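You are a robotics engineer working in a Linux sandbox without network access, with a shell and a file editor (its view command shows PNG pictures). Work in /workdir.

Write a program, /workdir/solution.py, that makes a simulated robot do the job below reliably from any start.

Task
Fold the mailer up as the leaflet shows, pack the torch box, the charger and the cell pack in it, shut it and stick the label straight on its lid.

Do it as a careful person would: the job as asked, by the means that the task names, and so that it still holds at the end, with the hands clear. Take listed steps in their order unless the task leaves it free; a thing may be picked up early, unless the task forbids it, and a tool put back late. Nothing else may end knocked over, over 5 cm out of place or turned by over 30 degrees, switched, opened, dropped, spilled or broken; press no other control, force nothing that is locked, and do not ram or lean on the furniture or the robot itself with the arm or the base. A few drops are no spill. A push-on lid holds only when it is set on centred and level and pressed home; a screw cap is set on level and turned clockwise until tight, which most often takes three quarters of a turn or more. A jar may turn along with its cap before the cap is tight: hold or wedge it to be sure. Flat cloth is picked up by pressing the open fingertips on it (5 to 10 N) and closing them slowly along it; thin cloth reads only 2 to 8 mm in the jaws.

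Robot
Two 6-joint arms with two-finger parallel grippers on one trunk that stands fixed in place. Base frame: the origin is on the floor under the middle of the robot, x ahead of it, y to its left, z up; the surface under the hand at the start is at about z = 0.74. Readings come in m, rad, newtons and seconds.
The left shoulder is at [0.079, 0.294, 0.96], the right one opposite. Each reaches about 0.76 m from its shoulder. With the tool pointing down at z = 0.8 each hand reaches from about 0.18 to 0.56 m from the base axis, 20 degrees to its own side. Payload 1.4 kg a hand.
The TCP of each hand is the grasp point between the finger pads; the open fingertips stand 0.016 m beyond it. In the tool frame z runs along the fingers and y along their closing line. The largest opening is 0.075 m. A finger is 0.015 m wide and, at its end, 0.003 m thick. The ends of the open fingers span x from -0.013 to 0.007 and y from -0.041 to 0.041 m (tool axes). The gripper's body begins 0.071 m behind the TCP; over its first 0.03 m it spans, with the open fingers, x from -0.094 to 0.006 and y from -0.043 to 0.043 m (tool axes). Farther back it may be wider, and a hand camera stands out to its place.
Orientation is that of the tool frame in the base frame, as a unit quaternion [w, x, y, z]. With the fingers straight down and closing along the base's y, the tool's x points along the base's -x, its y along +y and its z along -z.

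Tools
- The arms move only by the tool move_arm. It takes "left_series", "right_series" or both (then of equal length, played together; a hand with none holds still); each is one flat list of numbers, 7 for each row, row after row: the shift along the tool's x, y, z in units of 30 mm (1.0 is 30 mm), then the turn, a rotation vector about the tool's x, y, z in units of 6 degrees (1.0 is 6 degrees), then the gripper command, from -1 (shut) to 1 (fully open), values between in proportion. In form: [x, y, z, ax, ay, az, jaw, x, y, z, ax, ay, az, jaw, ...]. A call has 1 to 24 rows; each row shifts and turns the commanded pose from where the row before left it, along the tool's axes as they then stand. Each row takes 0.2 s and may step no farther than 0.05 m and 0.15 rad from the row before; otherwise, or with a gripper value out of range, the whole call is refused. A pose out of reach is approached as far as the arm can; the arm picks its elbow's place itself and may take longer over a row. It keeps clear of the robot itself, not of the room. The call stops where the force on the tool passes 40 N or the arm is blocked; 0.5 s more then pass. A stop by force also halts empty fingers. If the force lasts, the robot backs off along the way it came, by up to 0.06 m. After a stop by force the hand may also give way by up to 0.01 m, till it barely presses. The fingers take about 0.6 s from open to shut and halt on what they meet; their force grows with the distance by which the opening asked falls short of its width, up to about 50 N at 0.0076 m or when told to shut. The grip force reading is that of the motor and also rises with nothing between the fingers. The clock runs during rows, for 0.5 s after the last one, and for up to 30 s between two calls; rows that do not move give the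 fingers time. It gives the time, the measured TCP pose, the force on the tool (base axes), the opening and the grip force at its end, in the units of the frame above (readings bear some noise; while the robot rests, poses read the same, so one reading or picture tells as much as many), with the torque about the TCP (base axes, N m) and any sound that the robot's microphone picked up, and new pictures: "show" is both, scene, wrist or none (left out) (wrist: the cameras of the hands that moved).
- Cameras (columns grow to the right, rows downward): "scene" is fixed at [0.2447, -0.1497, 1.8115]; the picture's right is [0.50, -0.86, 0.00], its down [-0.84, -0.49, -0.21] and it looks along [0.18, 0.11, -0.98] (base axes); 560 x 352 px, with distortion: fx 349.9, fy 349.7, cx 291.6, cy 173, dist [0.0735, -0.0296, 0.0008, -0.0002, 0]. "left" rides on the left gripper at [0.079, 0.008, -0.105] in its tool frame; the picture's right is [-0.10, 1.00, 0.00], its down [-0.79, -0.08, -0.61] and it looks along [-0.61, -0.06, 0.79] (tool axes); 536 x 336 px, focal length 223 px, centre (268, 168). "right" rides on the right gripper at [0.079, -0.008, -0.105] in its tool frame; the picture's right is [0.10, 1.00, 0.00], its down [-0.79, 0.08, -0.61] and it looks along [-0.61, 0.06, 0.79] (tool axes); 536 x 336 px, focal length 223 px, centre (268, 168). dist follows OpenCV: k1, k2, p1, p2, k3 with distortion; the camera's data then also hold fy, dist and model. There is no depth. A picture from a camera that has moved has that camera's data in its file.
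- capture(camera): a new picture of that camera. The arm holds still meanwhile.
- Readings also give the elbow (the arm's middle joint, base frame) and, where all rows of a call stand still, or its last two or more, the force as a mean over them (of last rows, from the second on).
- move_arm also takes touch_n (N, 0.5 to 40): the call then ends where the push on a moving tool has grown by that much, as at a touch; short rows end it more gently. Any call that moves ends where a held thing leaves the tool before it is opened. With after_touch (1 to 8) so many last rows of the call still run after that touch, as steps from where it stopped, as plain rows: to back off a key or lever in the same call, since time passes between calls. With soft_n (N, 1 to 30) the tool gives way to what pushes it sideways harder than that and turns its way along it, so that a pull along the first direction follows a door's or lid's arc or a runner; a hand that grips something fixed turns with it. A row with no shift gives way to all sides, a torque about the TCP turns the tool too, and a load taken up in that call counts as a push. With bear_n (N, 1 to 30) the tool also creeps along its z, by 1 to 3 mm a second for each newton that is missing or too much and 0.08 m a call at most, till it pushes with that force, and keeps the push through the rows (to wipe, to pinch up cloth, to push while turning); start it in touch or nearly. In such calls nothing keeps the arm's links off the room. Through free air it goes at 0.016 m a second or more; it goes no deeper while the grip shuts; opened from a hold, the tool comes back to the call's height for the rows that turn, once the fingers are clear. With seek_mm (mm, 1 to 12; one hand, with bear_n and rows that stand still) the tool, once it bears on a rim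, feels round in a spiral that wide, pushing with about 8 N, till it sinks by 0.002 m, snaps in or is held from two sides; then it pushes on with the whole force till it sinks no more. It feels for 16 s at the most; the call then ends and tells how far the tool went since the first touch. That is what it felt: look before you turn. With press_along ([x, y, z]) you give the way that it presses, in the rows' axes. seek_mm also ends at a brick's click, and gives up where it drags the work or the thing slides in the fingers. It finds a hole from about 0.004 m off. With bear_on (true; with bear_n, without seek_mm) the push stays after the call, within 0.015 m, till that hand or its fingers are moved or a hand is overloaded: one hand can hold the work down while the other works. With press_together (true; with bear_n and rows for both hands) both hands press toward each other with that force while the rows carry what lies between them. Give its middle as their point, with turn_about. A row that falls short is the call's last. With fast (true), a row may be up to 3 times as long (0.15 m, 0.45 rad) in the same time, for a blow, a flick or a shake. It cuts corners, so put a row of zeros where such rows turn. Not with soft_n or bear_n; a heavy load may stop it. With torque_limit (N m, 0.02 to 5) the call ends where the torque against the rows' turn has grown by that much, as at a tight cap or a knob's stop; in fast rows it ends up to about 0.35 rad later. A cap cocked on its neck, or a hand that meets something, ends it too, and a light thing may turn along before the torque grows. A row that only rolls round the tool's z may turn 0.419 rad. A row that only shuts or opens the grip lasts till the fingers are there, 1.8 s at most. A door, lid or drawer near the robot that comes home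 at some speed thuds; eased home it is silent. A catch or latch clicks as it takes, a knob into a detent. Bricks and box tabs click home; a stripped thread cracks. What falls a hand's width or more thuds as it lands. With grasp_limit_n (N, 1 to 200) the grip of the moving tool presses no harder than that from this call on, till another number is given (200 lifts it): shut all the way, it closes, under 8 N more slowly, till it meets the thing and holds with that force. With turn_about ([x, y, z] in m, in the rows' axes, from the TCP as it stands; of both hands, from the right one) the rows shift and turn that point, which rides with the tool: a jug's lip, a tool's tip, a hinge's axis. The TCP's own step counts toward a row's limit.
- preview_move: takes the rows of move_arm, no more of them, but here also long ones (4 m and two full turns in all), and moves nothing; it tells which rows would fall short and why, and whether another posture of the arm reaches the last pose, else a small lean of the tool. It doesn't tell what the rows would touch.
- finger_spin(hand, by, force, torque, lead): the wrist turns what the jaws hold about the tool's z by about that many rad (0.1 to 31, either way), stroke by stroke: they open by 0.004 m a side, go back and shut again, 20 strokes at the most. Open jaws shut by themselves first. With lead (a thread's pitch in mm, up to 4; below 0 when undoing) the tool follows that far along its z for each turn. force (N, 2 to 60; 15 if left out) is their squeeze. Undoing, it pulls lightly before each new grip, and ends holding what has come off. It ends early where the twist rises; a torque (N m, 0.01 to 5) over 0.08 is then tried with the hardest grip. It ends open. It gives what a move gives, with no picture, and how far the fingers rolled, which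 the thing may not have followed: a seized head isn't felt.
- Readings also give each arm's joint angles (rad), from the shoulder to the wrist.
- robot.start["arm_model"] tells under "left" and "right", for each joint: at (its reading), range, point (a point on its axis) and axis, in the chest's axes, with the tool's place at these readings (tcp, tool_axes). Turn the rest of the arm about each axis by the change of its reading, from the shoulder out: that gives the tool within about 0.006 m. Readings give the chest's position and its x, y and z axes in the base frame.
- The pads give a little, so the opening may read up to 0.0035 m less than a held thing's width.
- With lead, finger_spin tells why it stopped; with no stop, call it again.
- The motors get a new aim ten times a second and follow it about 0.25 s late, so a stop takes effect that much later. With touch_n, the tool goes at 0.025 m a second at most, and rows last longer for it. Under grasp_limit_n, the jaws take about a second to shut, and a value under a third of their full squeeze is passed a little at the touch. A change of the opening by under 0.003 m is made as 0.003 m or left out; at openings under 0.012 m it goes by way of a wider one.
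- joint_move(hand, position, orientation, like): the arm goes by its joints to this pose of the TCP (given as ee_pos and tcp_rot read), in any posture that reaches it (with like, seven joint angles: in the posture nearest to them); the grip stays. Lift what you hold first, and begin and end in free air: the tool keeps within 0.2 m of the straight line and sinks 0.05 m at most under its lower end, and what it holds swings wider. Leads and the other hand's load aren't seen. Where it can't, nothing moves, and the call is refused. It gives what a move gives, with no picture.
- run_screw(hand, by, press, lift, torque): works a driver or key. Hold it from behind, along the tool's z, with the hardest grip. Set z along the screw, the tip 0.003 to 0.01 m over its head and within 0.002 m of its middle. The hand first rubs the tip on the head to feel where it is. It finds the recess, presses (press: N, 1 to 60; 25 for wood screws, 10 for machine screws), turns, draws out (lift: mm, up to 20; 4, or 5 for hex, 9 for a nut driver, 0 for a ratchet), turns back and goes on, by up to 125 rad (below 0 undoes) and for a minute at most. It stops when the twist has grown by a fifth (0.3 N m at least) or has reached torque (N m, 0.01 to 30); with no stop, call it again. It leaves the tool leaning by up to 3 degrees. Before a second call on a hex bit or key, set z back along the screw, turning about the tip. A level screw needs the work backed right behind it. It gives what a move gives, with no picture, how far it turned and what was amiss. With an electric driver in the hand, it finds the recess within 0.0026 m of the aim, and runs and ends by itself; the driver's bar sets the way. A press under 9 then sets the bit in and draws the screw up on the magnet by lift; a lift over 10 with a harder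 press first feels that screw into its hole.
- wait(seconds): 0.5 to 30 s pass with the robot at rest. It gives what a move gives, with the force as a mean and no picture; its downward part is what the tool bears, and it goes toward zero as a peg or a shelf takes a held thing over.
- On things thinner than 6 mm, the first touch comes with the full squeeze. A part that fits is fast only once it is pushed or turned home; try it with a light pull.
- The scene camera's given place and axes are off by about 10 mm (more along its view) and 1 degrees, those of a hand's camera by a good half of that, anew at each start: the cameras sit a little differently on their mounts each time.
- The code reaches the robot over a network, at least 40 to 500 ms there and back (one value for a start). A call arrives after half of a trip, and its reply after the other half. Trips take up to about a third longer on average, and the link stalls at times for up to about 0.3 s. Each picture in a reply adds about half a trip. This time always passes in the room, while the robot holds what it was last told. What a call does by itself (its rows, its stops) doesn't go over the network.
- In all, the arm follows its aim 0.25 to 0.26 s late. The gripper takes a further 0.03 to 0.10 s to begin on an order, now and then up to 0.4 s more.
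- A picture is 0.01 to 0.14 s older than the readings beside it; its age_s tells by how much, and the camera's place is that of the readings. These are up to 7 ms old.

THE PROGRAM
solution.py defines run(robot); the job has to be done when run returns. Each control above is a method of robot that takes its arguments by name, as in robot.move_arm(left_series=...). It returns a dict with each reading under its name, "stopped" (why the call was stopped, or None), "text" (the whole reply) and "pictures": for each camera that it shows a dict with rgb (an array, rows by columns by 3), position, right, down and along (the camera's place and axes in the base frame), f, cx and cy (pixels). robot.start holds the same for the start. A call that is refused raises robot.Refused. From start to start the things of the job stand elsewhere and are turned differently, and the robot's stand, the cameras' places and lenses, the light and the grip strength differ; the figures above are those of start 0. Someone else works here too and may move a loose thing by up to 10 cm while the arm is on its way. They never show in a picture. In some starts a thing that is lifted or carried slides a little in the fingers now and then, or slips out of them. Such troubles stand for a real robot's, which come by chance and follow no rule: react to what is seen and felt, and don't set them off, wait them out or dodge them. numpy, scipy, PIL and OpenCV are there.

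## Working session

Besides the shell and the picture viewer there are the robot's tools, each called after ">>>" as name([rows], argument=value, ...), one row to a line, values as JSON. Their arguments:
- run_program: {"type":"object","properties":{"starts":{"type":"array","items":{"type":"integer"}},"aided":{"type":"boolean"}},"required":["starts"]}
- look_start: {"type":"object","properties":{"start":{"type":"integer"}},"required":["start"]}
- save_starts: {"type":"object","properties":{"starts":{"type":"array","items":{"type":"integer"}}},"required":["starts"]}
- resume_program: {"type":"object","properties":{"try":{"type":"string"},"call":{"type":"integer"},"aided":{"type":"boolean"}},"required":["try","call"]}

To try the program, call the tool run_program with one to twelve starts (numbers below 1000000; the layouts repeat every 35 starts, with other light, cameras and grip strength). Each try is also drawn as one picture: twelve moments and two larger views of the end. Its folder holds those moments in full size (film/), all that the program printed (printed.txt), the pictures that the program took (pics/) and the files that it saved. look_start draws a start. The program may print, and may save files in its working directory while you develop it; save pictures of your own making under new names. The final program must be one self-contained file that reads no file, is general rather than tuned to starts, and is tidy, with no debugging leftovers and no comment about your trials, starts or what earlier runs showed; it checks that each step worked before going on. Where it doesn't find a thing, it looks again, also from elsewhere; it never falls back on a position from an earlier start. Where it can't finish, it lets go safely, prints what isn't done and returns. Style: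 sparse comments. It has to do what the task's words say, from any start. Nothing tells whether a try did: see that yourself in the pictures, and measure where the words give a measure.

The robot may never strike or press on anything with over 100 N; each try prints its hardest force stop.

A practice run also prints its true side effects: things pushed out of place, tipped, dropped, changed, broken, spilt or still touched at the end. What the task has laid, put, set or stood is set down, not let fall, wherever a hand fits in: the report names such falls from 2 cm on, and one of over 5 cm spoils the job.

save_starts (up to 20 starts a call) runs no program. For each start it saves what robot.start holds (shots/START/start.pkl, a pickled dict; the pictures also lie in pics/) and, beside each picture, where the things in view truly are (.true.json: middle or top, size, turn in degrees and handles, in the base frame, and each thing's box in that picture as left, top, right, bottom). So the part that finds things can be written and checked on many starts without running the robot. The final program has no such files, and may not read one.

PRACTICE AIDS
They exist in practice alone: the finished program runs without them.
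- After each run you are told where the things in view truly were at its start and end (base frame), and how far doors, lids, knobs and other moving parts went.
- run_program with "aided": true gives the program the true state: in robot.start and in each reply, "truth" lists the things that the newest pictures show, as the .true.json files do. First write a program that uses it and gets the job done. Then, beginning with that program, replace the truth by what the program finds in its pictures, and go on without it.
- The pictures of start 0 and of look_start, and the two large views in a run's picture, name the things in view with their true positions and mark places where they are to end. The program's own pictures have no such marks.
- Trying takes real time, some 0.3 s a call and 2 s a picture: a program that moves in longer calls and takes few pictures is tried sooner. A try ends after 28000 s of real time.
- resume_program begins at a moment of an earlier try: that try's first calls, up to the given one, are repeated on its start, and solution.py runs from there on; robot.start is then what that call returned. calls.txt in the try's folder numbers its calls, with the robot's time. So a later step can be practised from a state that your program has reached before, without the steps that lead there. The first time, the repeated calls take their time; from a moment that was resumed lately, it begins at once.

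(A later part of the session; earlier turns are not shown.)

```bash
cd /workdir && cat see.py world.py
```

```text
SLOTS = [np.array(box(87.5, 93, 19, 45)) * [a, b] / 1000 for a in (-1, 1) for b in (-1, 1)]


def rim(spacing=0.007):
    """Points along the panels' edges: place, way out, panel, and whether they border a slot."""
    out = []
    loops = [(k, PANELS[name][3][:, :2], 1) for k, name in enumerate(NAMES)] + [(0, slot, -1) for slot in SLOTS]
    for k, loop, sign in loops:
        for a, b in zip(loop, np.roll(loop, -1, 0)):
            n, normal = int(norm(b - a) / spacing), unit([b[1] - a[1], a[0] - b[0], 0])
            normal *= sign * np.sign(normal[:2] @ (a - loop.mean(0)))
            out += [[*(a + (b - a) * (i + 0.5) / n), 0.0015, *normal, k, sign < 0] for i in range(n)]
    out = np.array(out)
    return out[:, :3], out[:, 3:6], out[:, 6].astype(int), out[:, 7] > 0


def lineage(name):
    return [name] + lineage(PANELS[name][0]) if name else []


RIM, RIM_OUT, RIM_PANEL, RIM_SLOT = rim()
CARRIES = np.array([[hinge in lineage(name) for hinge in NAMES] for name in NAMES])
WINDING = np.sign(np.cross(CORNERS, np.roll(CORNERS, -1, 1))[..., 2].sum(1))
HINGE_POINTS, HINGE_AXES = (np.array([panel[k] for panel in PANELS.values()]) for k in (1, 2))


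def turned(F, v):
    return np.einsum('nij,nj->ni', F[:, :3, :3], v)


def strike(G, rays, which=slice(None)):
    """The depth at which each ray meets each panel; G holds the panels' frames as the camera sees them."""
    G = G[which]
    V = CORNERS[which] @ G[:, :3, :3].transpose(0, 2, 1) + G[:, None, :3, 3]
    height = (V[:, 0] * G[:, :3, 2]).sum(1)
    sides = np.cross(V, np.roll(V, -1, 1)) * (np.sign(height) * WINDING[which])[:, None, None]
    inside = (np.float32(sides.reshape(-1, 3)) @ rays.T).reshape(len(G), 8, -1).min(1) >= 0
    return np.where(inside, np.float32(height[:, None]) / (np.float32(G[:, :3, 2]) @ rays.T + 1e-9), np.inf)


def colour_cast(picture):
    """log(red / blue) of grey things."""
    rgb = cv2.GaussianBlur(np.float32(picture['rgb']) + 1, (0, 0), 1.5)
    hue = np.log(rgb[..., 0] / rgb[..., 2])[rgb.mean(2) > 70]
    low = np.percentile(hue, 15)
    return np.median(hue[(hue > low - 0.1) & (hue < low + 0.17)])


def pose_of(picture):
    U, _, V = np.linalg.svd(np.c_[picture['right'], picture['down'], picture['along']])
    return frame(picture['position'], U @ V)


class Shot:
    """A picture whose camera stands at T; `arms` are balls that may hide things in it."""

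    def __init__(self, picture, T, cast, arms=()):
        self.T, self.rgb, self.cast, self.far = T, np.float32(picture['rgb']) + 1, cast, T[2, 3] > 1.4
        self.f, self.centre = vec(picture['f'], picture.get('fy', picture['f'])), vec(picture['cx'], picture['cy']) - 0.5
        self.dist = vec(*picture.get('dist', [0] * 5))
        self.soft = cv2.GaussianBlur(self.rgb, (0, 0), 0.8)
        self.light = self.rgb.mean(2)
        self.tan = self.rgb[..., 0] - self.rgb[..., 2] * np.float32(np.exp(cast))
        self.hue = np.log(self.soft[..., 0] / self.soft[..., 2]) - np.float32(cast)
        self.card = np.float32((self.hue > 0.22) & (self.hue < 0.8) & (self.light > 20))
        self.arms = np.zeros(self.light.shape, np.uint8)
        for ball in arms:
            c = apply(inv(T), ball[:3])
            if c[2] > 2.2 * ball[3] and norm(c[:2]) < 1.6 * c[2]:
                cv2.circle(self.arms, tuple(int(v) for v in self.pixel(c)), int(self.f[0] * (ball[3] + 0.003) / c[2]) + 1, 1, -1)
        dark = np.uint8(self.soft.mean(2) < 0.55 * np.percentile(self.light, 60)) * (self.card == 0)
        self.hidden = np.float32(cv2.morphologyEx(dark, cv2.MORPH_OPEN, np.ones((5, 5))) | self.arms) * (1 - self.card)

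    def pixel(self, c):
        x = c[..., :2] / np.maximum(c[..., 2:], 0.005)
        k1, k2, p1, p2, _ = self.dist
        r, a, b = np.minimum((x * x).sum(-1, keepdims=True), 2), x[..., :1], x[..., 1:]
        skew = np.concatenate([2 * p1 * a * b + p2 * (r + 2 * a * a), p1 * (r + 2 * b * b) + 2 * p2 * a * b], -1)
        return (x * (1 + k1 * r + k2 * r * r) + skew) * self.f + self.centre

    def project(self, X):
        return self.pixel(apply(inv(self.T), X))

    def rays(self, px):
        K = vec([self.f[0], 0, self.centre[0]], [0, self.f[1], self.centre[1]], [0, 0, 1])
        x = cv2.undistortPoints(np.reshape(px, (-1, 1, 2)).astype(float), K, self.dist)[:, 0]
        return np.float32(np.c_[x, np.ones(len(x))])

    def ground(self, px, z):
        """Where pixels meet the level z."""
        d = self.rays(px) @ self.T[:3, :3].T
        return self.T[:3, 3] + d * ((z - self.T[2, 3]) / np.minimum(d[:, 2:], -0.02))

    def sample(self, image, px, outside=np.nan):
        px = np.float32(px).reshape(len(px), -1, 2)
        return cv2.remap(np.float32(image), px, None, cv2.INTER_LINEAR, borderValue=outside)

    def grid(self, F):
        """Rays round the mailer: whether each shows card (1), something else (-1) or an arm (0), and how bright."""
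        size = np.array(self.light.shape[::-1])
        px = np.clip(self.project(np.vstack([apply(T, c) for T, c in zip(F, CORNERS)])), 0, size - 1)
        low, high = px.min(0), px.max(0)
        low, high = np.maximum(low - 0.3 * (high - low) - 10, 0), np.minimum(high + 0.3 * (high - low) + 10, size - 1)
        step = max(2, int(np.sqrt(np.prod(high - low) / 4500)))
        px = np.mgrid[int(low[0]):int(high[0]):step, int(low[1]):int(high[1]):step].reshape(2, -1)
        vote = cv2.blur(2 * self.card - 1 + self.hidden, (step, step))[px[1], px[0]]
        keep = (np.abs(vote) > 0.05) | (np.arange(len(vote)) == 0)
        return self.rays(px.T[keep]), vote[keep], np.log(cv2.blur(self.light, (step, step))[px[1], px[0]][keep])

    def edges(self, G):
        """The rim points in view: panel, place, pixel, normal in the picture, and whether no card lies behind."""
        P = G[RIM_PANEL]
        X, out, up = turned(P, RIM) + P[:, :3, 3], turned(P, RIM_OUT), P[:, :3, 2]
        facing = -(up * X).sum(1) / norm(X, axis=1)
        X = X + up * (0.0015 * np.sign(facing) * np.where((out * X).sum(1) < 0, 0.5, 1))[:, None]
        px, size = self.pixel(X), np.array(self.light.shape[::-1])
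        i = np.flatnonzero((np.abs(facing) > 0.12) & (X[:, 2] > 0.03) & (px > 4).all(1) & (px < size - 5).all(1))
        if not len(i):
            return i, X[i], px[i], px[i], i > 0
        X, out, up, px, panel = X[i], out[i], up[i], px[i], RIM_PANEL[i]
        along = self.pixel(X + 0.001 * np.cross(up, out)) - px
        normal = along[:, ::-1] * [1, -1] / norm(along, axis=1, keepdims=True)
        normal *= np.sign((normal * (self.pixel(X + 0.001 * out) - px)).sum(1, keepdims=True))
        inner, outer = (strike(G, self.rays(px + normal * s)) for s in (-2, 3))
        free = np.isinf(outer.min(0)) | RIM_SLOT[i]
        behind = G[outer.argmin(0)]
        apart = np.abs(((X - behind[:, :3, 3]) * behind[:, :3, 2]).sum(1) - 0.0015) > 0.008
        creased = np.abs((behind[:, :3, 2] * up).sum(1)) < 0.9
        keep = (inner.argmin(0) == panel) & np.isfinite(inner.min(0)) & (free | (apart | creased) & (outer.min(0) > X[:, 2] - 0.008))
        return panel[keep], X[keep], px[keep], normal[keep], free[keep]

    def seek(self, px, normal, free, span):
        """How far along its normal each edge lies in the picture, and how much to trust that."""
        s = np.arange(-span - 5, span + 5.1, 0.5)
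        line = px[:, None] + s[:, None] * normal[:, None]
        beside = normal[:, None, ::-1] * [1, -1]
        tan, light = (sum(self.sample(image, line + k * beside) for k in (-1, 0, 1)) / 3 for image in (self.tan, self.light))
        card, clear = self.sample(self.card, line, 0), 1 - self.sample(self.hidden, line, 1)

        def at(a, k):
            return a[:, 10 + k:a.shape[1] - 10 + k]
        outline = (at(tan, -3) - at(tan, 3)) / (0.38 * at(light, -6)) * at(card, -5) * at(clear, 6) * at(clear, 10)
        outline *= at(tan, 5) < 0.6 * at(tan, -5)
        shade = 2 * np.abs(np.log(at(light, -3) / at(light, 3))) * at(card, -6) * at(card, 8)
        strength = np.nan_to_num(np.where(free[:, None], outline, shade))
        peak = (strength[:, 1:-1] >= strength[:, :-2]) & (strength[:, 1:-1] >= strength[:, 2:])
        score = np.minimum(strength[:, 1:-1], 0.6) * peak * np.exp(-0.7 * (s[11:-11] / span) ** 2)
        j, n = score.argmax(1) + 1, np.arange(len(px))
        a, b, c = strength[n, j - 1], strength[n, j], strength[n, j + 1]
        trust = np.where(free, b > 0.4, 0.3 * (b > 0.22)) * (score.max(1) > 0)
        return s[j + 10] + 0.25 * (a - c) / np.minimum(a - 2 * b + c, -1e-6), trust


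class Fit:
    """Fits the mailer to pictures. Unknowns: its shift and turn, each hinge (rad), and each camera's twist."""
    SIZE = 3 + len(NAMES)

    def __init__(self, shots, M, angles, doubt):
        self.shots, self.M0, self.doubt = shots, M, doubt
        self.angles0 = np.array([angles.get(name, 0) for name in NAMES])
        self.x = np.zeros(len(doubt))
        self.grids = [shot.grid(frames(M, angles)) for shot in shots]

    def mailer(self, x=None):
        x = self.x if x is None else x
        return self.M0 @ flat(*x[:3], 0), dict(zip(NAMES, self.angles0 + deg(x[3:self.SIZE])))

    def views(self, x):
        F = frames(*self.mailer(x))
        return [inv(shot.T @ twist(t)) @ F for shot, t in zip(self.shots, x[self.SIZE:].reshape(-1, 6))]

    def likeness(self, depths):
        """Card is to be covered, and each panel evenly lit."""
        total = 0
        for depth, (_, vote, light) in zip(depths, self.grids):
            hit = np.isfinite(depth.min(0))
            on = hit & (vote > 0.7)
            panel, light = depth[:, on].argmin(0), light[on]
            mean = np.bincount(panel, light, len(NAMES)) / np.maximum(np.bincount(panel, None, len(NAMES)), 1)
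            total += vote[hit].sum() - 0.6 * np.minimum((light - mean[panel]) ** 2 / 0.09, 1).sum()
        return total

    def scan(self, k, scale):
        """Tries one unknown over its range."""
        moved = CARRIES[:, k - 3] if 3 <= k < self.SIZE else slice(None)
        depths = [strike(G, grid[0]) for G, grid in zip(self.views(self.x), self.grids)]
        best = (-np.inf, 0)
        for value in self.x[k] + np.linspace(-2.4, 2.4, 13) * scale * self.doubt[k]:
            x = np.where(np.arange(len(self.x)) == k, value, self.x)
            for depth, G, grid in zip(depths, self.views(x), self.grids):
                depth[moved] = strike(G, grid[0], moved)
            best = max(best, (self.likeness(depths) - 2 * (value / self.doubt[k]) ** 2, value))
        self.x[k] = best[1]

    def refine(self, span):
        """One Gauss-Newton round on the edges found within `span` pixels."""
        rows, offsets, trusts, self.support = [], [], [], []
        for n, (shot, G) in enumerate(zip(self.shots, self.views(self.x))):
            panel, X, px, normal, free = shot.edges(G)
            if not len(panel):
                continue
            offset, trust = shot.seek(px, normal, free, span)
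            slope = np.stack([((shot.pixel(X + 1e-4 * e) - px) * normal).sum(1) for e in np.eye(3)], 1) / 1e-4
            moment = np.cross(X, slope)
            M = inv(shot.T @ twist(self.x[self.SIZE + 6 * n:])) @ self.mailer()[0]
            axes = np.vstack([M[:3, 2], turned(G, HINGE_AXES)])
            points = np.vstack([M[:3, 3], turned(G, HINGE_POINTS) + G[:, :3, 3]])
            J = np.zeros((len(X), len(self.x)))
            J[:, :2] = slope @ M[:3, :2]
            J[:, 2:self.SIZE] = moment @ axes.T + slope @ np.cross(points, axes).T
            J[:, 3:self.SIZE] *= CARRIES[panel]
            J[:, self.SIZE + 6 * n:][:, :6] = -np.c_[slope, moment]
            rows.append(J), offsets.append(offset), trusts.append(trust)
            self.support.append(((trust == 1) & (np.abs(offset) < 1.5))[free & (shot.sample(shot.hidden, px + 4 * normal)[:, 0] < 0.1)])
        prior = np.diag(np.maximum(self.doubt, 1e-6) ** -2.)
        self.H, step = 0 * prior, np.zeros(len(self.x))
        if rows:
            J, offset, trust = np.vstack(rows), np.concatenate(offsets), np.concatenate(trusts)
            for width in np.geomspace(span / 2, max(0.5, span / 5), 6):
                weight = 0.25 * trust / (1 + ((offset - J @ step) / width) ** 2) ** 2 / width ** 2
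                self.H = J.T @ (J * weight[:, None])
                step = np.linalg.solve(self.H + prior, J.T @ (weight * offset) - prior @ self.x)
        self.x += step
        self.error = np.sqrt(np.diag(np.linalg.inv(self.H + prior)))

    def solve(self):
        coarse = np.r_[0.003, 0.003, 0.02, [0.08] * len(NAMES), ([0.1] * 3 + [0.03] * 3) * len(self.shots)]
        for scale in (1, 0.5, 0.25):
            for k in np.flatnonzero(self.doubt * scale > coarse / 2):
                self.scan(k, scale)
        for span in (12, 8, 5, 3, 3):
            self.refine(span)
        support = np.concatenate(self.support + [np.zeros(1)])
        self.found, self.quality = support.sum(), support.mean()
        return self


def slab(width, length, *heights):
    return [(a * width / 2000, b * length / 2000, z / 1000) for a in (-1, 1) for b in (-1, 1) for z in heights]


SHAPE = {'torch box': vec(*slab(40, 72, 0, 26)), 'cell pack': vec(*slab(36, 52, 0, 24)),
         'charger': vec(*slab(32, 80, 9), *slab(26, 78, 22)), 'label': vec(*slab(95, 95, 0))}
WAYS = np.c_[np.cos(np.arange(24) * np.pi / 12), np.sin(np.arange(24) * np.pi / 12)]


def colour_mask(shot, name):
    if name == 'torch box':
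        return (shot.hue < -0.25) & (shot.light > 25)
    if name == 'cell pack':
        return (shot.soft[..., 2] * np.exp(shot.cast / 2) < 0.57 * shot.soft[..., 1]) & (shot.hue > 0.6) & (shot.light > 25)
    light = np.where(shot.hidden > 0, np.median(shot.light[shot.hidden == 0]), shot.light)
    small = np.uint8(np.minimum(cv2.resize(light, None, fx=0.25, fy=0.25, interpolation=cv2.INTER_AREA), 255))
    ground = cv2.resize(cv2.medianBlur(small, 21 if shot.far else 45), light.shape[::-1])
    return (shot.light > (1.17 if name == 'charger' else 1.23) * ground) & (np.abs(shot.hue) < 0.2) & (shot.arms == 0)


def patches(mask, reach):
    """The pixels of each group of marks; single specks are left out."""
    _, labels, stats, _ = cv2.connectedComponentsWithStats(np.uint8(mask))
    mask = mask & (stats[labels, cv2.CC_STAT_AREA] > 3)
    _, labels, stats, _ = cv2.connectedComponentsWithStats(cv2.dilate(np.uint8(mask), np.ones((reach, reach))))
    return [np.argwhere((labels == k) & mask)[:, ::-1] for k in np.flatnonzero(stats[:, cv2.CC_STAT_AREA] > 50)[1:]]


def sightings(shot, name, level):
    """Each patch that may be the thing, standing at `level`: its misfit (m) and place, best first."""
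    shape, found = SHAPE[name], []
    for patch in patches(colour_mask(shot, name), 2 if shot.far or name == 'label' else 5):
        px = np.float32(cv2.convexHull(np.int32(patch))[:, 0])
        (x, y), sides, _ = cv2.minAreaRect(np.float32(shot.ground(px, level + shape[:, 2].mean())[:, :2]))
        if not (0.6 < max(sides) / np.ptp(shape[:, 1]) < 2.2 and min(sides) > 0.5 * np.ptp(shape[:, 0]) and 0.12 < x < 0.8 and abs(y) < 0.7):
            continue
        extent = px @ WAYS.T
        ends = px[extent.argmax(0)]
        clear = shot.sample(shot.arms, ends + 3 * WAYS, 1)[:, 0] < 0.5
        if clear.sum() < 14:
            continue

        def misfit(p):
            off = (shot.project(apply(flat(*p[:3], level), shape)) @ WAYS.T).max(0) + p[3] - extent.max(0)
            return np.r_[np.where(clear, off, np.minimum(off, 0)), 1.5 * (p[3] + 0.4)]
        best = min((least_squares(misfit, [x, y, yaw, 0], x_scale=[0.001, 0.001, 0.03, 1], loss='soft_l1', max_nfev=15)
                    for yaw in (0, 1, 2)), key=lambda o: o.cost)
        P = flat(*best.x[:3], level)
        found.append((np.sqrt(np.mean(best.fun ** 2)) * apply(inv(shot.T), P[:3, 3])[2] / shot.f[0], P))
    return sorted(found, key=lambda f: f[0])


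SIZE = {'torch box': (0.04, 0.072, 0.026), 'charger': (0.032, 0.08, 0.022), 'cell pack': (0.036, 0.052, 0.024),
        'feeder': (0.12, 0.142, 0.078), 'leaflet': (0.44, 0.16, 0.3)}
ITEMS = ('torch box', 'charger', 'cell pack')


def aside(hand, z=0.93):
    return frame([0.31, 0.34 * SIDE[hand], z], DOWN)


def wide(hand):
    return frame([0.22, 0.54 * SIDE[hand], 0.98], ori(50 * SIDE[hand]))


class Room(Rig):
    """Knows where things are, and leads the arms round them."""

    def __init__(self, robot):
        super().__init__(robot)
        self.M, self.angle, self.things, self.level = None, {}, {}, TABLE + 0.085
        self.load = {h: np.zeros((0, 4)) for h in HANDS}

    def arm(self, hand, T, jaw):
        return np.vstack([placed(T, self.load[hand]), body(hand, T, jaw)])

    def room(self, hand, poses, jaw):
        """For each pose, the least room between the arm and anything else."""
        balls = np.array([self.arm(hand, T, jaw) for T in poses])
        mate = OTHER[hand]
        gaps = [gap(balls, self.arm(mate, self.pose(mate), self.jaw[mate])), (balls[..., 2] - balls[..., 3]).min(-1) - self.level]
        if self.M is not None:
            gaps.append(card_gap(balls[:, :-3], self.M, self.angle).min(axis=(1, 2)))
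        gaps += [block_gap(balls, P, SIZE[name]).min(-1) for name, P in self.things.items()]
        return np.min(gaps, axis=0)

    def route(self, hand, goal, jaw, margin=0.025):
        """By how much the best way to the goal misses the margin, and its poses."""
        start = self.cmd[hand]
        ends = self.room(hand, [start, goal], jaw)
        slack = min(0.004, self.reach(hand, goal), self.reach(hand, start))

        def lay(stops):
            q = [ik(hand, T)[0] for T in stops]
            path = []
            for a, b, T in zip(q, q[1:], stops[1:]):
                n = int(np.abs(b - a).max() / 0.09) + 1
                path += [fk(hand, a + (b - a) * i / n) for i in range(1, n)] + [T]
            return path

        def shortfall(path):
            away = np.array([[spread(T, E) for T in path] for E in (start, goal)])
            need = np.minimum(margin, (ends[:, None] + 0.2 * away).min(0) - 0.003)
            return max(0, (need - self.room(hand, path, jaw)).max(), 3 * (slack - min(self.reach(hand, T) for T in path)))

        def steps_off(E, room):
            lifts = [vec(-x, y * SIDE[hand], z) for x in (0, 0.05) for y in (0, 0.08, 0.16) for z in (0, 0.05, 0.11)][1:]
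            offers = [frame(d) @ E for d in lifts] + [E @ frame(-EZ * 0.07)]
            return [[]] + [[T] for T in offers if self.reach(hand, T) > 0.005 and self.room(hand, [T], jaw)[0] > min(margin, room + 0.008)]

        direct = lay([start, goal])
        best = (shortfall(direct), direct)
        if best[0] > 0:
            leave, come = steps_off(start, ends[0]), steps_off(goal, ends[1])
            between = [[], [aside(hand, 0.88)], [aside(hand, 0.96)]]
            ways = [[start, *a, *m, *b, goal] for a in leave for b in come for m in between]
            q = {id(T): ik(hand, T)[0] for way in leave + come + between + [[start, goal]] for T in way}
            ways.sort(key=lambda way: sum(norm((q[id(a)] - q[id(b)]) * [2, 2, 2, 1, 1, 0.5]) for a, b in zip(way, way[1:])))
            for way in ways[1:10] + ways[10::max(1, len(ways) // 50)]:
                path = lay(way)
                best = min(best, (shortfall(path), path), key=lambda b: b[0])
                if best[0] == 0:
                    break
        return best

    def travel(self, hand, goal, jaw=None, exact=True):
        """Through free air to the goal; there the command is matched to the pose again."""
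        jaw = self.jaw[hand] if jaw is None else jaw
        for _ in range(3):
            miss, path = self.route(hand, goal, max(jaw, self.jaw[hand]))
            if miss > 0.002: self.say('ROUTE', hand, miss)  #d
            reply = self.go(hand, [(T, jaw) for T in path], step=0.04, turn=0.14, rest=1)
            if not reply['stopped'] or 'held' in reply['stopped']:
                break
        if exact and spread(self.pose(hand), goal) > 0.002:
            self.cmd[hand] = self.pose(hand)
            self.go(hand, goal, step=0.01, rest=1)
```

```bash
cd /workdir && cat eyes.py devh.py dev.py m5.py mk.sh pr.sh
```

```text
CAMERAS = ('scene', 'left', 'right')
FLAW_MEAN = vec(*[0] * 9, 0.009, -0.011, 0, *[0] * 6)
FLAW_DOUBT = vec(*[0.03] * 6, *[0.003] * 3, *[0.008] * 3, *[0.007] * 3, *[0.012] * 3)
PLAN_STEP = 0.004
PLAN = np.mgrid[0.05:1.0:PLAN_STEP, -0.7:0.75:PLAN_STEP].transpose(1, 2, 0)


def untwist(T):
    return np.r_[T[:3, 3], rotvec(T[:3, :3])]


class Eyes(Room):
    """Calibrates the arms and cameras on the flat blank, and finds things."""

    def __init__(self, robot):
        super().__init__(robot)
        self.cast = {c: colour_cast(self.picture(c)) for c in CAMERAS}
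        self.mount = {h: inv(self.reading(h)) @ pose_of(self.picture(h)) for h in HANDS}
        self.tweak = {c: np.zeros(6) for c in CAMERAS}

    def picture(self, camera):
        if camera not in self.pictures:
            self.pictures[camera] = self.robot.capture(camera=camera)['pictures'][camera]
        return self.pictures[camera]

    def eye(self, camera, given):
        """Where a camera truly is."""
        if camera in HANDS:
            given = self.truly(camera, given @ inv(self.mount[camera])) @ self.mount[camera]
        return given @ twist(self.tweak[camera])

    def shot(self, camera):
        arms = []
        for h in HANDS:
            balls = body(h, self.pose(h), self.width(h))
            upper = [[*(shoulder(h) + s * (balls[-1, :3] - shoulder(h))), 0.045] for s in np.linspace(0, 1, 6)]
            arms += [*balls[:2 * len(FINGER_BALLS)]] if h == camera else [*balls, *upper]
        picture = self.picture(camera)
        return Shot(picture, self.eye(camera, pose_of(picture)), self.cast[camera], arms)

    def plan_view(self, shot, image, outside=0):
        """A picture laid out on the table's grid."""
        X = np.dstack([PLAN, np.full(PLAN.shape[:2], TABLE)])
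        return shot.sample(image, np.where(apply(inv(shot.T), X)[..., 2:] > 0.02, shot.project(X), -9), outside)

    def find_blank(self):
        """Searches the whole table for the flat blank."""
        shot = self.shot('scene')
        votes = self.plan_view(shot, 2 * shot.card - 1 + shot.hidden)
        offers = []
        for yaw in rad(np.arange(0, 360, 5)):
            mask = np.zeros((161, 161), np.float32)
            for outline in OUTLINES:
                cv2.fillConvexPoly(mask, np.int32(np.round(outline @ rot(EZ * yaw)[1::-1, :2].T / PLAN_STEP + 80)), 1)
            _, score, _, (j, i) = cv2.minMaxLoc(cv2.filter2D(votes, -1, mask, borderType=cv2.BORDER_CONSTANT))
            offers.append((score / mask.sum(), *PLAN[i, j], yaw))
        score, *place = max(offers)
        fit = Fit([shot], flat(*place), {}, np.r_[0.003, 0.003, 0.02, np.zeros(len(NAMES) + 6)]).solve()
        self.say('blank', score, fit.found, fit.quality)  #d
        if score < 0.3:
            raise Stuck('the flat mailer is not in view')
        self.M, self.angle = fit.mailer()

    def find_leaflet(self):
        shot = self.shot('scene')
        light = self.plan_view(shot, shot.light * (1 - shot.arms))
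        level = np.median(light[(light > 0) & (np.abs(PLAN - [0.55, 0.1]) < [0.12, 0.5]).all(-1)])
        bright = np.uint8((light > 1.3 * level) & (np.abs(PLAN - [0.72, 0.08]) < [0.15, 0.45]).all(-1))
        bright = cv2.morphologyEx(cv2.morphologyEx(bright, cv2.MORPH_OPEN, np.ones((2, 2))), cv2.MORPH_CLOSE, np.ones((5, 5)))
        n, labels, stats, _ = cv2.connectedComponentsWithStats(bright)
        boards = [k for k in range(1, n) if stats[k, cv2.CC_STAT_WIDTH] * PLAN_STEP > 0.25]
        if boards:
            points = PLAN[labels == max(boards, key=lambda k: stats[k, cv2.CC_STAT_AREA])]
            hull = cv2.convexHull(np.float32(points))[:, 0]
            a, b = max(zip(hull, np.roll(hull, -1, 0)), key=lambda e: e[0][1] - e[1][1])
            self.things['leaflet'] = flat(*(a + b) / 2, np.arctan2(*(b - a)[::-1])) @ frame(EY * SIZE['leaflet'][1] / 2)

    def tour(self, hand, seed, count=12):
        """Poses that show the blank to a hand's camera and differ in all joints."""
        rng = np.random.default_rng(seed)
        corners, offers = apply(self.M, CORNERS.reshape(-1, 3)), []
        for _ in range(20000):
            place = rng.uniform([0.27, -0.1, 0.85], [0.52, 0.35, 0.98]) * [1, SIDE[hand], 1]
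            T = frame(place, ori(-SIDE[hand] * rng.uniform(-40, 110), rng.uniform(-10, 55), rng.uniform(-60, 60)))
            eye = T @ self.mount[hand]
            c = apply(inv(eye), corners)
            if (eye[0, 3] > 0.22 and (np.abs(c[:, :2]) < c[:, 2:] * [1.1, 0.7]).all(1).mean() > 0.5
                    and self.reach(hand, T) > 0.035 and self.room(hand, [T], 0.075)[0] > 0.02):
                offers.append((ik(hand, T)[0] * [2, 2, 2, 1, 1, 0.7], T))
                if len(offers) == 150:
                    break
        chosen = offers[:1]
        while len(chosen) < min(count, len(offers)):
            chosen.append(max(offers, key=lambda a: min(norm(a[0] - b[0]) for b in chosen)))
        q = chosen[0][0]
        while chosen:
            q, T = chosen.pop(int(np.argmin([norm(a[0] - q) for a in chosen])))
            yield T

    def sight(self, hand, T):
        """Measures where a hand's camera is, against the blank."""
        self.travel(hand, T, 0.075, exact=False)
        shot = self.shot(hand)
        fit = Fit([shot], self.M, {}, np.r_[np.zeros(Fit.SIZE), [0.02] * 3, [0.06] * 3]).solve()
        self.say('sight', fit.found, fit.quality, quiet=True)  #d
        if fit.quality < 0.68 or fit.found < 50:
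            return []
        scatter = np.linalg.inv(fit.H[-6:, -6:] + 100 * np.eye(6)) + np.diag([0.0008 ** 2] * 3 + [0.003 ** 2] * 3)
        return [(hand, pose_of(self.picture(hand)), shot.T @ twist(fit.x[-6:]), np.linalg.cholesky(np.linalg.inv(scatter)).T)]

    def calibrate(self):
        views = []
        for seed in range(5):
            for hand in HANDS:
                if sum(view[0] == hand for view in views) < 9:
                    for T in self.tour(hand, seed):
                        views += self.sight(hand, T)
                    self.travel(hand, wide(hand), exact=False)
                    before = self.M
                    self.find_blank()
                    if spread(before, self.M) > 0.003:
                        views = []
                    else:
                        self.M = before
            if all(sum(view[0] == hand for view in views) >= 9 for hand in HANDS):
                break
        else:
            raise Stuck('the hand cameras do not see the blank well enough')

        def misfit(z):
            for hand, part in zip(HANDS, z[3:].reshape(2, 18)):
                flaws = FLAW_MEAN * np.where(np.arange(18) == 9, SIDE[hand], 1) + FLAW_DOUBT * part
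                self.flaws[hand], self.tweak[hand] = flaws[:12], flaws[12:]
            D = self.M @ flat(*z[:3] * 0.03, 0) @ inv(self.M)
            return np.concatenate([W @ untwist(inv(D @ T) @ self.eye(hand, given)) for hand, given, T, W in views] + [z])
        z = least_squares(misfit, least_squares(misfit, np.zeros(39), max_nfev=3).x, loss='soft_l1', f_scale=2, ftol=1e-3).x
        residual = misfit(z)
        self.say('calibrated', len(views), residual[:-39].std(), *[deg(self.flaws[h][:6]) for h in HANDS])  #d
        self.M = self.M @ flat(*z[:3] * 0.03, 0)
        self.cmd = {h: self.pose(h) for h in HANDS}
        self.tweak['scene'] = Fit([self.shot('scene')], self.M, {}, np.r_[np.zeros(Fit.SIZE), [0.01] * 3, [0.017] * 3]).solve().x[-6:]


import pickle, time as _time, base64, zlib, traceback
np.set_printoptions(precision=4, suppress=True, linewidth=170)
SHORT={'left inner wall':'Li','left wall top':'Lt','left outer wall':'Lo','right inner wall':'Ri','right wall top':'Rt','right outer wall':'Ro','front wall':'F','back wall':'B','lid':'lid','tuck flap':'tuck','left front ear':'eLF','right front ear':'eRF','left back ear':'eLB','right back ear':'eRB','left lid wing':'wL','right lid wing':'wR'}
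RESUME = None
LOG = open('log.txt', 'w', buffering=1)
REC = open('looks.pkl', 'wb')
class Spy:
    def __init__(s, robot):
        s.r, s.n, s.Refused, s.start, s.truth, s.known, s.time = robot, 0, robot.Refused, robot.start, {}, {}, 0
        s.keep(robot.start)
    def keep(s, r):
        if 'truth' in r:
            s.truth = {t['name']: t for t in (r['truth']['things'] if isinstance(r['truth'], dict) else r['truth'])}
            s.known.update(s.truth)
        s.time = r.get('time', s.time)
        t = [l for l in r['text'].split('\n') if any(k in l for k in ('stopped', 'reach', 'sound', 'heard', 'short by'))]
        if t: print('   ! #%d' % s.n, ' / '.join(t).replace('out of reach, approached as far as the arm can', '')[:200], file=LOG)
        return r
    def __getattr__(s, name):
        def call(**k):
            s.n += 1
            return s.keep(getattr(s.r, name)(**k))
        return call
def true_state(j, known=False):
    t = j.robot.known if known else j.robot.truth
    m = t.get('mailer')
    angle = {v: t['mailer ' + k]['now'] for k, v in SHORT.items() if 'mailer ' + k in t}
    if not m: return None, angle
    angle['floor'] = m['tilt']
    return flat(*m['centre'][:2], rad(m['yaw'])) @ frame(-EY * 0.0615 * (1 - np.cos(rad(m['tilt'])))), angle
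def true_thing(j, name):
    t = j.robot.known.get('label' if name == 'feeder' else name)
    return t and flat(*t['centre'][:2], rad(t['yaw'])) @ frame(EY * 0.0235 * (name == 'feeder'))
def fmt(a):
    if isinstance(a, (float, np.floating)): return '%.4g' % a
    if isinstance(a, np.ndarray) and a.shape == (4, 4): return '(%.0f %.0f %.0f)' % (*a[:2, 3] * 1000, deg(heading(a)))
    if isinstance(a, np.ndarray): return '[' + ' '.join('%.3g' % v for v in a.ravel()) + ']'
    return str(a)
def say(j, *a, quiet=False):
    if quiet: return print(*map(fmt, a[1:]), end='; ', file=LOG)
    out = []
    for h in HANDS:
        if h in [x for x in a if isinstance(x, str)] and j.M is not None:
            out.append('tip %.0f %.0f %.0f' % tuple(apply(inv(j.M) @ j.pose(h), TIP) * 1000) + ' F %.0f %.0f %.0f' % tuple(j.M[:3, :3].T @ j.force(h)) + ' w%.1f' % (j.width(h) * 1000))
    M, angle = true_state(j)
    s = ' '.join('%s=%.0f' % kv for kv in angle.items() if abs(kv[1]) > 1.5)
    if s == getattr(say, 'last', None): s = '='
    else: say.last = s
    print('#%d' % j.robot.n, *[fmt(x)[:1] if isinstance(x, str) and x in HANDS else fmt(x) for x in a], *out, '|', s, fmt(M) if M is not None else '', file=LOG)
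Rig.say = say
def record(j, kind, cameras, **more):
    shots = []
    for c in cameras:
        p = j.picture(c); got = []
        keep = Shot.__init__
        Shot.__init__ = lambda self, picture, *a: got.extend(a)
        j.shot(c); Shot.__init__ = keep
        shots.append((c, {**p, 'rgb': cv2.imencode('.png', np.asarray(p['rgb']))[1]}, *got))
    pickle.dump(dict(kind=kind, call=j.robot.n, shots=shots, truth=dict(j.robot.truth), known=dict(j.robot.known), M=j.M, angle=dict(j.angle), things=dict(j.things), poses={h: j.pose(h) for h in HANDS}, **more), REC); REC.flush()
Rig.record = record
def checkpoint(j, name):
    state = {k: v for k, v in vars(j).items() if k not in ('robot', 'last', 'pictures')}
    pickle.dump((name, j.robot.n, state, j.robot.known), open('ck_%s.pkl' % name, 'wb'))
    print('== %s #%d t=%.0f real=%.0f cpu=%.0f' % (name, j.robot.n, j.robot.time, _time.time() - T0, _time.process_time()), file=LOG)
T0 = _time.time()
import json,pickle,glob,sys,os,time
os.environ['OMP_NUM_THREADS']=os.environ['OPENBLAS_NUM_THREADS']='1'
for _f in ('lib.py','card.py','see.py'): exec(compile(open(_f).read(),_f,'exec'))
np.set_printoptions(precision=4,suppress=True,linewidth=170)
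def load(f):
    p=json.load(open(f[:-4]+'.json')); p['rgb']=cv2.imread(f)[:,:,::-1].copy()
    for k in ('position','right','down','along'): p[k]=np.array(p[k])
    return p
def records(path):
    with open(path,'rb') as f:
        while True:
            try: yield pickle.load(f)
            except (EOFError,pickle.UnpicklingError): break
def replies(run):
    out=list(records(f'runs/{run}/replies.pkl'))
    for r in out:
        for p in r['pictures'].values(): p['rgb']=cv2.imdecode(p['rgb'],1)
    return out
def truth(r): return {t['name']:t for t in (r['truth']['things'] if isinstance(r['truth'],dict) else r['truth'])}
def trueM(r):
    t=truth(r)['mailer']; return flat(*t['centre'][:2],rad(t['yaw']))
def overlay(shot,G=None):
    im=np.uint8(shot.rgb-1)[:,:,::-1].copy()
    if G is not None:
        panel,X,px,n,free=shot.edges(G)
        if len(panel):
            d,w=shot.seek(px,n,free,3)
            for p,r,ww,f in zip(px,d,w,free): cv2.circle(im,tuple(int(round(v)) for v in p),1,((0,255,0) if f else (0,255,255)) if ww and abs(r)<1.5 else (0,0,255) if f else (255,0,0),-1)
    return im
def sheet(ims,cols,name='v/m.png',scale=1):
    ims=[cv2.resize(i,(int(536*scale),int(336*scale)),interpolation=cv2.INTER_AREA) for i in ims]
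    ims+=[ims[0]*0]*(-len(ims)%cols)
    cv2.imwrite(name,np.vstack([np.hstack(ims[i:i+cols]) for i in range(0,len(ims),cols)]))
def looks(run,kind=None):
    for r in records(f'runs/{run}/looks.pkl'):
        if kind and r['kind'] not in kind: continue
        r['run']=run; r['cams']=[s[0] for s in r['shots']]
        r['shots']=[Shot({**s[1],'rgb':cv2.imdecode(s[1]['rgb'],1)},*s[2:]) for s in r['shots']]
        yield r

def run(robot):
    j=Eyes(Spy(robot)); L,R=HANDS
    for h in HANDS: j.travel(h,wide(h),exact=False)
    j.find_blank(); j.find_leaflet(); j.say('leaflet',j.things.get('leaflet'),j.M)
    j.calibrate(); j.say('M',j.M); j.find_leaflet(); checkpoint(j,'cal')
    j.record('survey',['scene'])
    j.level=TABLE+.005
    for n in ITEMS+('feeder',):
        P=true_thing(j,n)
        if P is not None: j.things[n]=P
    for n in ITEMS+('feeder',):
        if n not in j.things: continue
        P=j.things[n]; h=R if P[1,3]<0 else L
        opts=[(P@frame([0,0,.08])@frame(-ori(b,l)@TIP,ori(b,l))) for l in (35,20,0) for b in (90,-90)] if n!='feeder' else [P@frame([-.03,-.09,.13],ori(180,10,-45))]
        az=deg(np.arctan2(P[1,3]-.3*SIDE[h],P[0,3]-.06))
        far=[frame(P[:3,3]+[0,0,.08+.07*(n=='feeder')]-rot(EZ*rad(az))@EX*.05,ori(az,l)) for l in (10,30,50)]
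        for group in (opts,far):
            ok=[T for T in group if j.reach(h,T)>.015 and j.room(h,[T],.075)[0]>.015]
            if ok: j.travel(h,ok[0],.07); j.record('hover',[h],name=n)
    for h in HANDS:
        j.travel(OTHER[h],wide(OTHER[h]))
        for u,v,turn in ((-40,20,(90,10,0)),(-60,20,(90,25,-50)),(-60,20,(0,28,0))):
            R_=rot(-EZ*np.pi/2)@ori(90-SIDE[h]*(90-turn[0]),turn[1],turn[2]*SIDE[h]); at=lambda z:frame(apply(j.M,[0,0,z])-R_@TIP,R_)
            if j.reach(h,at(0))<.01 or j.room(h,[at(.04)],0)[0]<.01: continue
            j.travel(h,at(.04),0); j.go(h,at(.015),step=.02); j.go(h,at(-.006),step=.005,rest=1); j.say('touch',h,apply(j.pose(h),TIP)[2]*1000-743); j.go(h,at(.04))
    checkpoint(j,'end')
#!/bin/bash
cat "$@" > solution.py && python -c "import ast;ast.parse(open('solution.py').read())" && echo built
#!/bin/bash
# runs stdin as a probe
cat > p_.py; python p_.py; rm -f p_.py
```

```bash
cd /workdir && sed -n 1,250p job.py
```

```text
JOBS = []
PALM = vec(0.003, 0, -0.071)
FLIP_U, FLIP_Y = np.diag([-1., 1, 1]), np.diag([1., -1, 1])


class Job(Room):
    def __init__(self, robot):
        super().__init__(robot)
        self.g = self
        JOBS.append(self)

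    def look(self, show='both'):
        g = self.g
        t = truth(g.last)
        if 'mailer' not in t: t = truth(g.robot.capture(camera='scene'))
        if 'mailer' in t: self.M = frame([*t['mailer']['centre'][:2], .74], rot(EZ * rad(t['mailer']['yaw'])))
        self.angle.update({v: t['mailer ' + k]['now'] for k, v in SHORT.items() if 'mailer ' + k in t})
        for k in ('torch box', 'charger', 'cell pack', 'label'):
            if k in t and k != getattr(self, 'held', None):
                P = frame([*t[k]['centre'][:2], .74], rot(EZ * rad(t[k]['yaw'])))
                self.things['feeder' if k == 'label' else k] = P @ frame(EY * 0.0235 * (k == 'label'))

    def at(self, hand, u, v, z, turn, finger=0, push=(0, 0, 0)):
        """Command for a fingertip at (u, v, z) mm that pushes with `push`; given for the left hand, mirrored for the right."""
        p, R, tip, push = vec(u, v, z) / 1000, ori(*turn), TIP + EY * finger / 1000, vec(*push)
        if hand == 'right':
            p, R, tip, push = FLIP_U @ p, FLIP_U @ R @ FLIP_Y, FLIP_Y @ tip, FLIP_U @ push
        return forcing(hand, self.M @ frame(p - R @ tip, R), self.M[:3, :3] @ push, tip)

    def settle(self, hand, T, tries=2, within=0.002):
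        """Corrects the command until the measured pose is T."""
        g = self.g
        for _ in range(tries):
            D = inv(g.pose(hand)) @ T
            if norm(D[:3, 3]) > within or norm(rotvec(D[:3, :3])) > 0.02:
                self.go(hand, g.cmd[hand] @ D, step=0.01)

    def track(self, hand, T, jaw=None, limit=0.06, **options):
        """Moves toward T and carries over the lead that the command has over the loaded arm."""
        g = self.g
        lead = inv(g.pose(hand)) @ g.cmd[hand]
        lead = blend(np.eye(4), lead, min(1, limit / max(norm(lead[:3, 3]), 1e-6)))
        return self.go(hand, (T @ lead, g.jaw[hand] if jaw is None else jaw), **{'step': 0.01, **options})

    def adopt(self, hand, T):
        """The held mailer is where the hand has got to, instead of T."""
        D = self.g.pose(hand) @ inv(T)
        p, turn = apply(D, T[:3, 3]), rotvec(D[:3, :3])[2]
        self.M = frame((p - T[:3, 3]) * [1, 1, 0]) @ about(T[:3, 3], EZ * turn) @ self.M

    def tip(self, hand, finger=0):
        p = apply(inv(self.M) @ self.g.pose(hand), TIP + EY * finger / 1000 * SIDE[hand]) * 1000
        return p * [SIDE[hand], 1, 1]

    def go(self, hand, way, **options):
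        return self.g.move(**{hand: way}, **options)

    def land(self, hand, u, v, turn, finger=0):
        self.go(hand, self.at(hand, u, v, 18, turn, finger), step=0.02)
        self.go(hand, self.at(hand, u, v, -8, turn, finger), step=0.005, rest=1)
        return self.tip(hand, finger)[2]

    def pin(self, hand, u, v, turn, force=20):
        self.land(hand, u, v, turn)
        self.go(hand, forcing(hand, self.g.pose(hand), -EZ * force, TIP), step=0.012)
        log(self.g, hand, self.M, 'pin')

    def unpin(self, hand, rise=0.04):
        T = self.g.pose(hand)
        self.go(hand, [frame(EZ * 0.003) @ T, frame(EZ * rise) @ T], step=0.02)

    def lift_ear(self, hand, name, v):
        turn, f = (90, 15, -12), 35
        at = lambda u, z: self.at(hand, u, v, z, turn, f)
        for _ in range(4):
            z = self.land(hand, -165, v, turn, f)
            self.go(hand, [at(-165, z - 3), at(-121, z - 3)], step=0.008)
            self.go(hand, [at(-117, z + 20), at(-105, z + 45)], step=0.03)
            self.go(hand, at(-175, z + 45), step=0.02, show='wrist'); log(self.g, hand, self.M, 'ear')
            if ang(self.g, name) > 14:
                return True

    def raise_back(self):
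        g, L, R = self.g, 'left', 'right'
        self.look()
        g.travel(left=self.at(L, -165, 85, 50, (90, 15, -12), 35), right=self.at(R, -25, 25, 50, (90, 22, -15)), jaw=dict(left=0.07, right=0))
        self.pin(R, -25, 25, (90, 22, -15))
        self.lift_ear(L, 'eLB', 85)
        turn, f, v = (90, -8, -42), 20, 92
        self.go(L, (self.at(L, -190, v, 40, turn, f), 0.04))
        z = self.land(L, -172, v, turn, f)
        self.go(L, [self.at(L, u, v, z + 1, turn, f) for u in (-165, -116)], step=0.008)
        G = self.at(L, -104, v, z + 12, turn)
        self.go(L, (G, 0), step=0.004, rest=3, grasp_limit_n=30); log(g, L, self.M, 'grip %.4f' % g.width(L))
        swing = lambda a: self.M @ fold({'B': a})['B'] @ inv(self.M) @ G
        self.go(L, [swing(a) for a in (15, 30, 45, 60, 45, 25)], step=0.008, turn=0.08)
        self.go(L, [(swing(25), 0.02), swing(25), swing(25) @ frame(-EZ * 0.07)], step=0.015, show='both'); log(g, L, self.M, 'off')

    def fold_back(self):
        g, L, R = self.g, 'left', 'right'
        self.unpin(R)
        self.look()
        low = (0, -7, 42)
        g.travel(left=self.at(L, -190, 170, 70, (90, 20, -55)), right=self.at(R, -50, -42, 50, low), jaw=0)
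        self.pin(R, -50, -42, low)
        r, turn = 135, (90, 20, -55)
        self.go(L, [self.at(L, u, 61.5 + r, z, turn) for u, z in ((-175, 20), (-160, 3), (-80, 3))], step=0.01); log(g, L, self.M, 'in')

        def arc(a):
            k = np.interp(a, [25, 60], [0, 1])
            return self.at(L, -80 + 22 * min(1, a / 60), 61.5 + r * np.cos(rad(a)), r * np.sin(rad(a)) + 3, (90, 20 * max(0, 1 - a / 60), -55 - 15 * k))
        self.go(L, [arc(a) for a in (10, 20, 30, 45, 60, 75, 90, 105, 122)], step=0.02, show='scene'); log(g, L, self.M, 122)
        g.move(left=[arc(130), arc(135), arc(146)], right=[frame(EZ * 0.004) @ g.pose(R), self.at(R, -70, -42, 20, low), self.at(R, -200, -42, 40, low)], step=0.03, show='scene'); log(g, L, self.M, 146)
        self.look()
        press = lambda z, force=0, u=-45: self.at(R, u, 24, z, (90, 5, -25), 0, (0, -0.2 * force, -force))
        self.go(R, [self.at(R, -200, 0, 110, (50, 0, 0)), press(110, 0, -150), press(90), press(50)], step=0.035, show='both'); log(g, R, self.M, 'above')
        for force in (5, 12, 20, 28):
            self.go(R, press(30, force), step=0.012, show='wrist'); log(g, R, self.M, force)
        self.go(R, [press(50), press(110), press(150, 0, -220)], step=0.03)
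        self.go(L, [arc(a) for a in (135, 115, 90, 70)] + [self.at(L, -190, 110, 130, (90, 15, -55))], step=0.02, show='both'); log(g, L, self.M, 'back')

    def fold_front(self, home):
        g, L, R = self.g, 'left', 'right'
        self.look()
        B = self.angle['B']

        def lid(a, n=5, u=-20):
            return self.at(R, u, 61.5 + 150 * np.cos(rad(a)) - n * np.sin(rad(a)), 150 * np.sin(rad(a)) + n * np.cos(rad(a)), (90, 50, 0))

        def hold(tilt, bend, r=34):
            p = apply(about(vec(0, 0.0615, 0), -EX * rad(tilt)) @ fold({'F': bend})['F'], [0, -0.0615 - r / 1000, 0.0015]) * 1000
            return self.at(L, -50, p[1], p[2], (0, 10, 90 - tilt - bend))
        g.travel(left=self.at(L, -200, -60, 220, (0, 10, 25)), right=lid(B, 90, -60), jaw=dict(left=0.075, right=0))
        self.go(R, lid(B, 15))
        self.go(R, [lid(a) for a in (B - 15, B - 30, 22)], step=0.012)
        self.go(R, [frame(EZ * 0.19) @ lid(22), self.at(R, -230, 120, 260, (90, 30, 0))], step=0.04, show='both'); log(g, R, self.M, 'over')
        t = B - 8
        self.go(L, [hold(t, 0, 100), hold(t, 0)], step=0.025, show='both'); log(g, L, self.M, 'around')
        self.go(L, (hold(t, 0), 0), rest=4, grasp_limit_n=30); log(g, L, self.M, 'grip %.4f' % g.width(L))
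        way, start = [], self.M
        for s in (0.2, 0.4, 0.6, 0.8, 1):
            self.M = blend(start, home, s)
            way.append(hold(t * (1 - s), s * t))
        self.go(L, way + [hold(0, 85), frame(-EZ * 0.014) @ hold(0, 85)], step=0.02, show='both'); log(g, L, self.M, 'down')
        self.adopt(L, hold(0, 85))
        self.press_front()

    def press_front(self):
        g, L, R = self.g, 'left', 'right'
        pin = (90, 18, -25)
        g.travel(right=self.at(R, -40, 15, 70, pin))
        self.pin(R, -40, 15, pin)

        def arc(a, r=47, force=4.5):
            s, c = np.sin(rad(a)), np.cos(rad(a))
            return self.at(L, -45, -61.5 - r * c, r * s + 2, (0, 10, 10), -15, (0, force * s, force * c))
        self.go(L, [(arc(88, 36, 3), 0.03)] + [arc(a) for a in (90, 105, 120, 135, 148)], step=0.015, rest=1); log(g, L, self.M, 'over')
        self.go(L, [arc(120, 50, 0), (arc(85, 55, 0), 0.05), arc(80, 100, 0)], step=0.02, show='both'); log(g, L, self.M, 'back')
        self.unpin(R, 0.08)

    def hold(self, hand):
        """Takes the front wall by its faces, to keep the mailer still."""
        g = self.g
        at = lambda v, z: self.at(hand, -38, v, z, (0, 28, 0))
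        g.travel(jaw=0.075, **{hand: at(-72, 90)})
        self.go(hand, at(-68, 28), step=0.02)
        self.go(hand, (at(-61.5, 28), 0), step=0.003, rest=8, grasp_limit_n=30); log(g, hand, self.M, 'hold %.4f' % g.width(hand))
        T = at(-61.5, self.tip(hand)[2] + 1)
        self.go(hand, T)
        self.settle(hand, T); log(g, hand, self.M, 'held')
        self.angle['F'], self.grip = 90, (hand, inv(self.M) @ g.pose(hand))

    def let_go(self, hand, jaw=0.04):
        T = self.g.cmd[hand]
        self.go(hand, [(T, jaw), T, T, frame(EZ * 0.07) @ T], step=0.025)

    def ear_way(self, hand, wall, psi, rho=38):
        s = 1 if wall == 'B' else -1
        p = apply(fold(self.angle)[wall], vec(-95 - rho * np.cos(rad(psi)), s * (61.5 + (20 if s > 0 else 30)), 1.5 + rho * np.sin(rad(psi))) / 1000) * 1000
        if s > 0:
            turn = [np.interp(psi, [20, 90, 130], c) for c in ((70, 45, 20), (15, 40, 42), (-48, -15, 15))]
        else:
            turn = (0, 32, np.interp(psi, [0, 90], [10, 0]))
        return self.at(hand, *p, turn)

    def fold_ears(self, hand):
        g, n = self.g, hand[0].upper()
        way = lambda *a: self.ear_way(hand, *a)
        g.travel(jaw=0, **{hand: frame(EZ * 0.06) @ way('F', -30)})
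        self.go(hand, [way('F', a) for a in (-30, 0, 30, 60, 90, 115, 140, 165, 190)], step=0.012, show='wrist'); log(g, hand, self.M, 'F')
        self.go(hand, [way('F', 150), frame(EZ * 0.05) @ way('F', 130)], step=0.015, show='wrist'); log(g, hand, self.M, 'F off')
        self.angle[f'e{n}F'] = 90
        self.go(hand, [self.at(hand, -180, 0, 90, (40, 25, -25)), way('B', -10, 100), way('B', -30)], step=0.03)
        self.go(hand, [way('B', a) for a in (0, 20, 40, 60, 80, 100, 120, 135, 150, 165, 185)], step=0.012, show='wrist'); log(g, hand, self.M, 'B')
        self.go(hand, [way('B', 160), way('B', 130), way('B', 130) @ frame(-EZ * 0.08)], step=0.015, show='both'); log(g, hand, self.M, 'B off')
        self.angle[f'e{n}B'] = 90

    def nudge_back(self, hand):
        """Pushes the back wall upright again, from behind the lid."""
        arc = lambda a, u=-65: self.at(hand, u, 61.5 + 110 * np.cos(rad(a)), 110 * np.sin(rad(a)) + 3, (90, 20, -55))
        a = self.angle['B'] - 15
        self.go(hand, [self.at(hand, -200, 60, 110, (70, 25, -40)), arc(a, -175), arc(a)], step=0.03)
        self.go(hand, [arc(a + 25), arc(95)], step=0.015); log(self.g, hand, self.M, 'nudge')
        self.go(hand, [arc(62), arc(62, -185), self.at(hand, -200, 60, 110, (70, 25, -40))], step=0.03, show='both'); log(self.g, hand, self.M, 'nudged')
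        self.angle['B'] = 74

    def follow(self):
        hand, T = self.grip
        self.adopt(hand, self.M @ T)

    def roll_side(self, hand):
        g, n = self.g, hand[0].upper()
        low, v = (90, 25, -22), -8
        g.travel(jaw=0, **{hand: self.at(hand, -250, v, 60, low)})
        z = self.land(hand, -248, v, low)
        self.go(hand, [self.at(hand, -248, v, z - 3, low), self.at(hand, -213, v, z - 3, low)], step=0.008)
        self.go(hand, [self.at(hand, u, v, z + h, low) for u, h in ((-207, 15), (-185, 35), (-160, 52), (-135, 58))], step=0.025, show='wrist'); log(g, hand, self.M, 'lift')

        def up(a, r=70, force=3):
            s, c = np.sin(rad(a)), np.cos(rad(a))
            return self.at(hand, -101 - r * c, v, r * s + 2, (90, 25, np.interp(a, [10, 90], [-40, -62])), 0, (force * s, 0, force * c))
        self.go(hand, [self.at(hand, -210, v, 80, low), self.at(hand, -265, v, 50, low)], step=0.03, show='wrist'); log(g, hand, self.M, 'out')
        self.follow()
        self.go(hand, [up(2, 160, 0), up(3, 73, 0)], step=0.02, show='wrist'); log(g, hand, self.M, 'in')
        self.go(hand, [up(a) for a in (15, 30, 45)], step=0.015, show='wrist'); log(g, hand, self.M, 'up')
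        self.follow()
        self.go(hand, [up(65, 74), up(90, 74)], step=0.015, show='both'); log(g, hand, self.M, 'up')

        def roll(lean, jaw, z, force=4, u=-100):
            return self.at(hand, u, v, z, (90, 25 + 7 * (1 - lean / 65), -lean), jaw / 2, (force, 0, -3 * (lean < 60))), jaw / 1000
        self.go(hand, [up(45, 105, 0), roll(62, 70, 36, 0, -190)], step=0.03, rest=1, show='wrist'); log(g, hand, self.M, 'back')
        self.follow()
        for A in ([(62, 70, 36, 0, -135), (62, 70, 38)], [(45, 62, 40)], [(25, 55, 40)], [(10, 48, 35), (0, 36, 28, 2)]):
            self.go(hand, [roll(*a) for a in A], step=0.012, show='both'); log(g, hand, self.M, A[-1][0])
        for _ in range(12):
            if self.tip(hand)[2] < 38:
                break
            g.last = g.robot.wait(seconds=8); log(g, hand, self.M, 'wait')
        self.follow()
        T = self.at(hand, -95, v, 22, (90, 32, 0))
        for _ in range(6):
            self.go(hand, (T, 0), step=0.005, rest=6, grasp_limit_n=15, show='wrist'); log(g, hand, self.M, 'pinch %.4f' % g.width(hand))
            if g.width(hand) < 0.0105 and not g.last['stopped']:
                break

    def lock(self, hand):
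        """Pinches the rolled wall and presses its tabs home with the palm."""
        g = self.g
```

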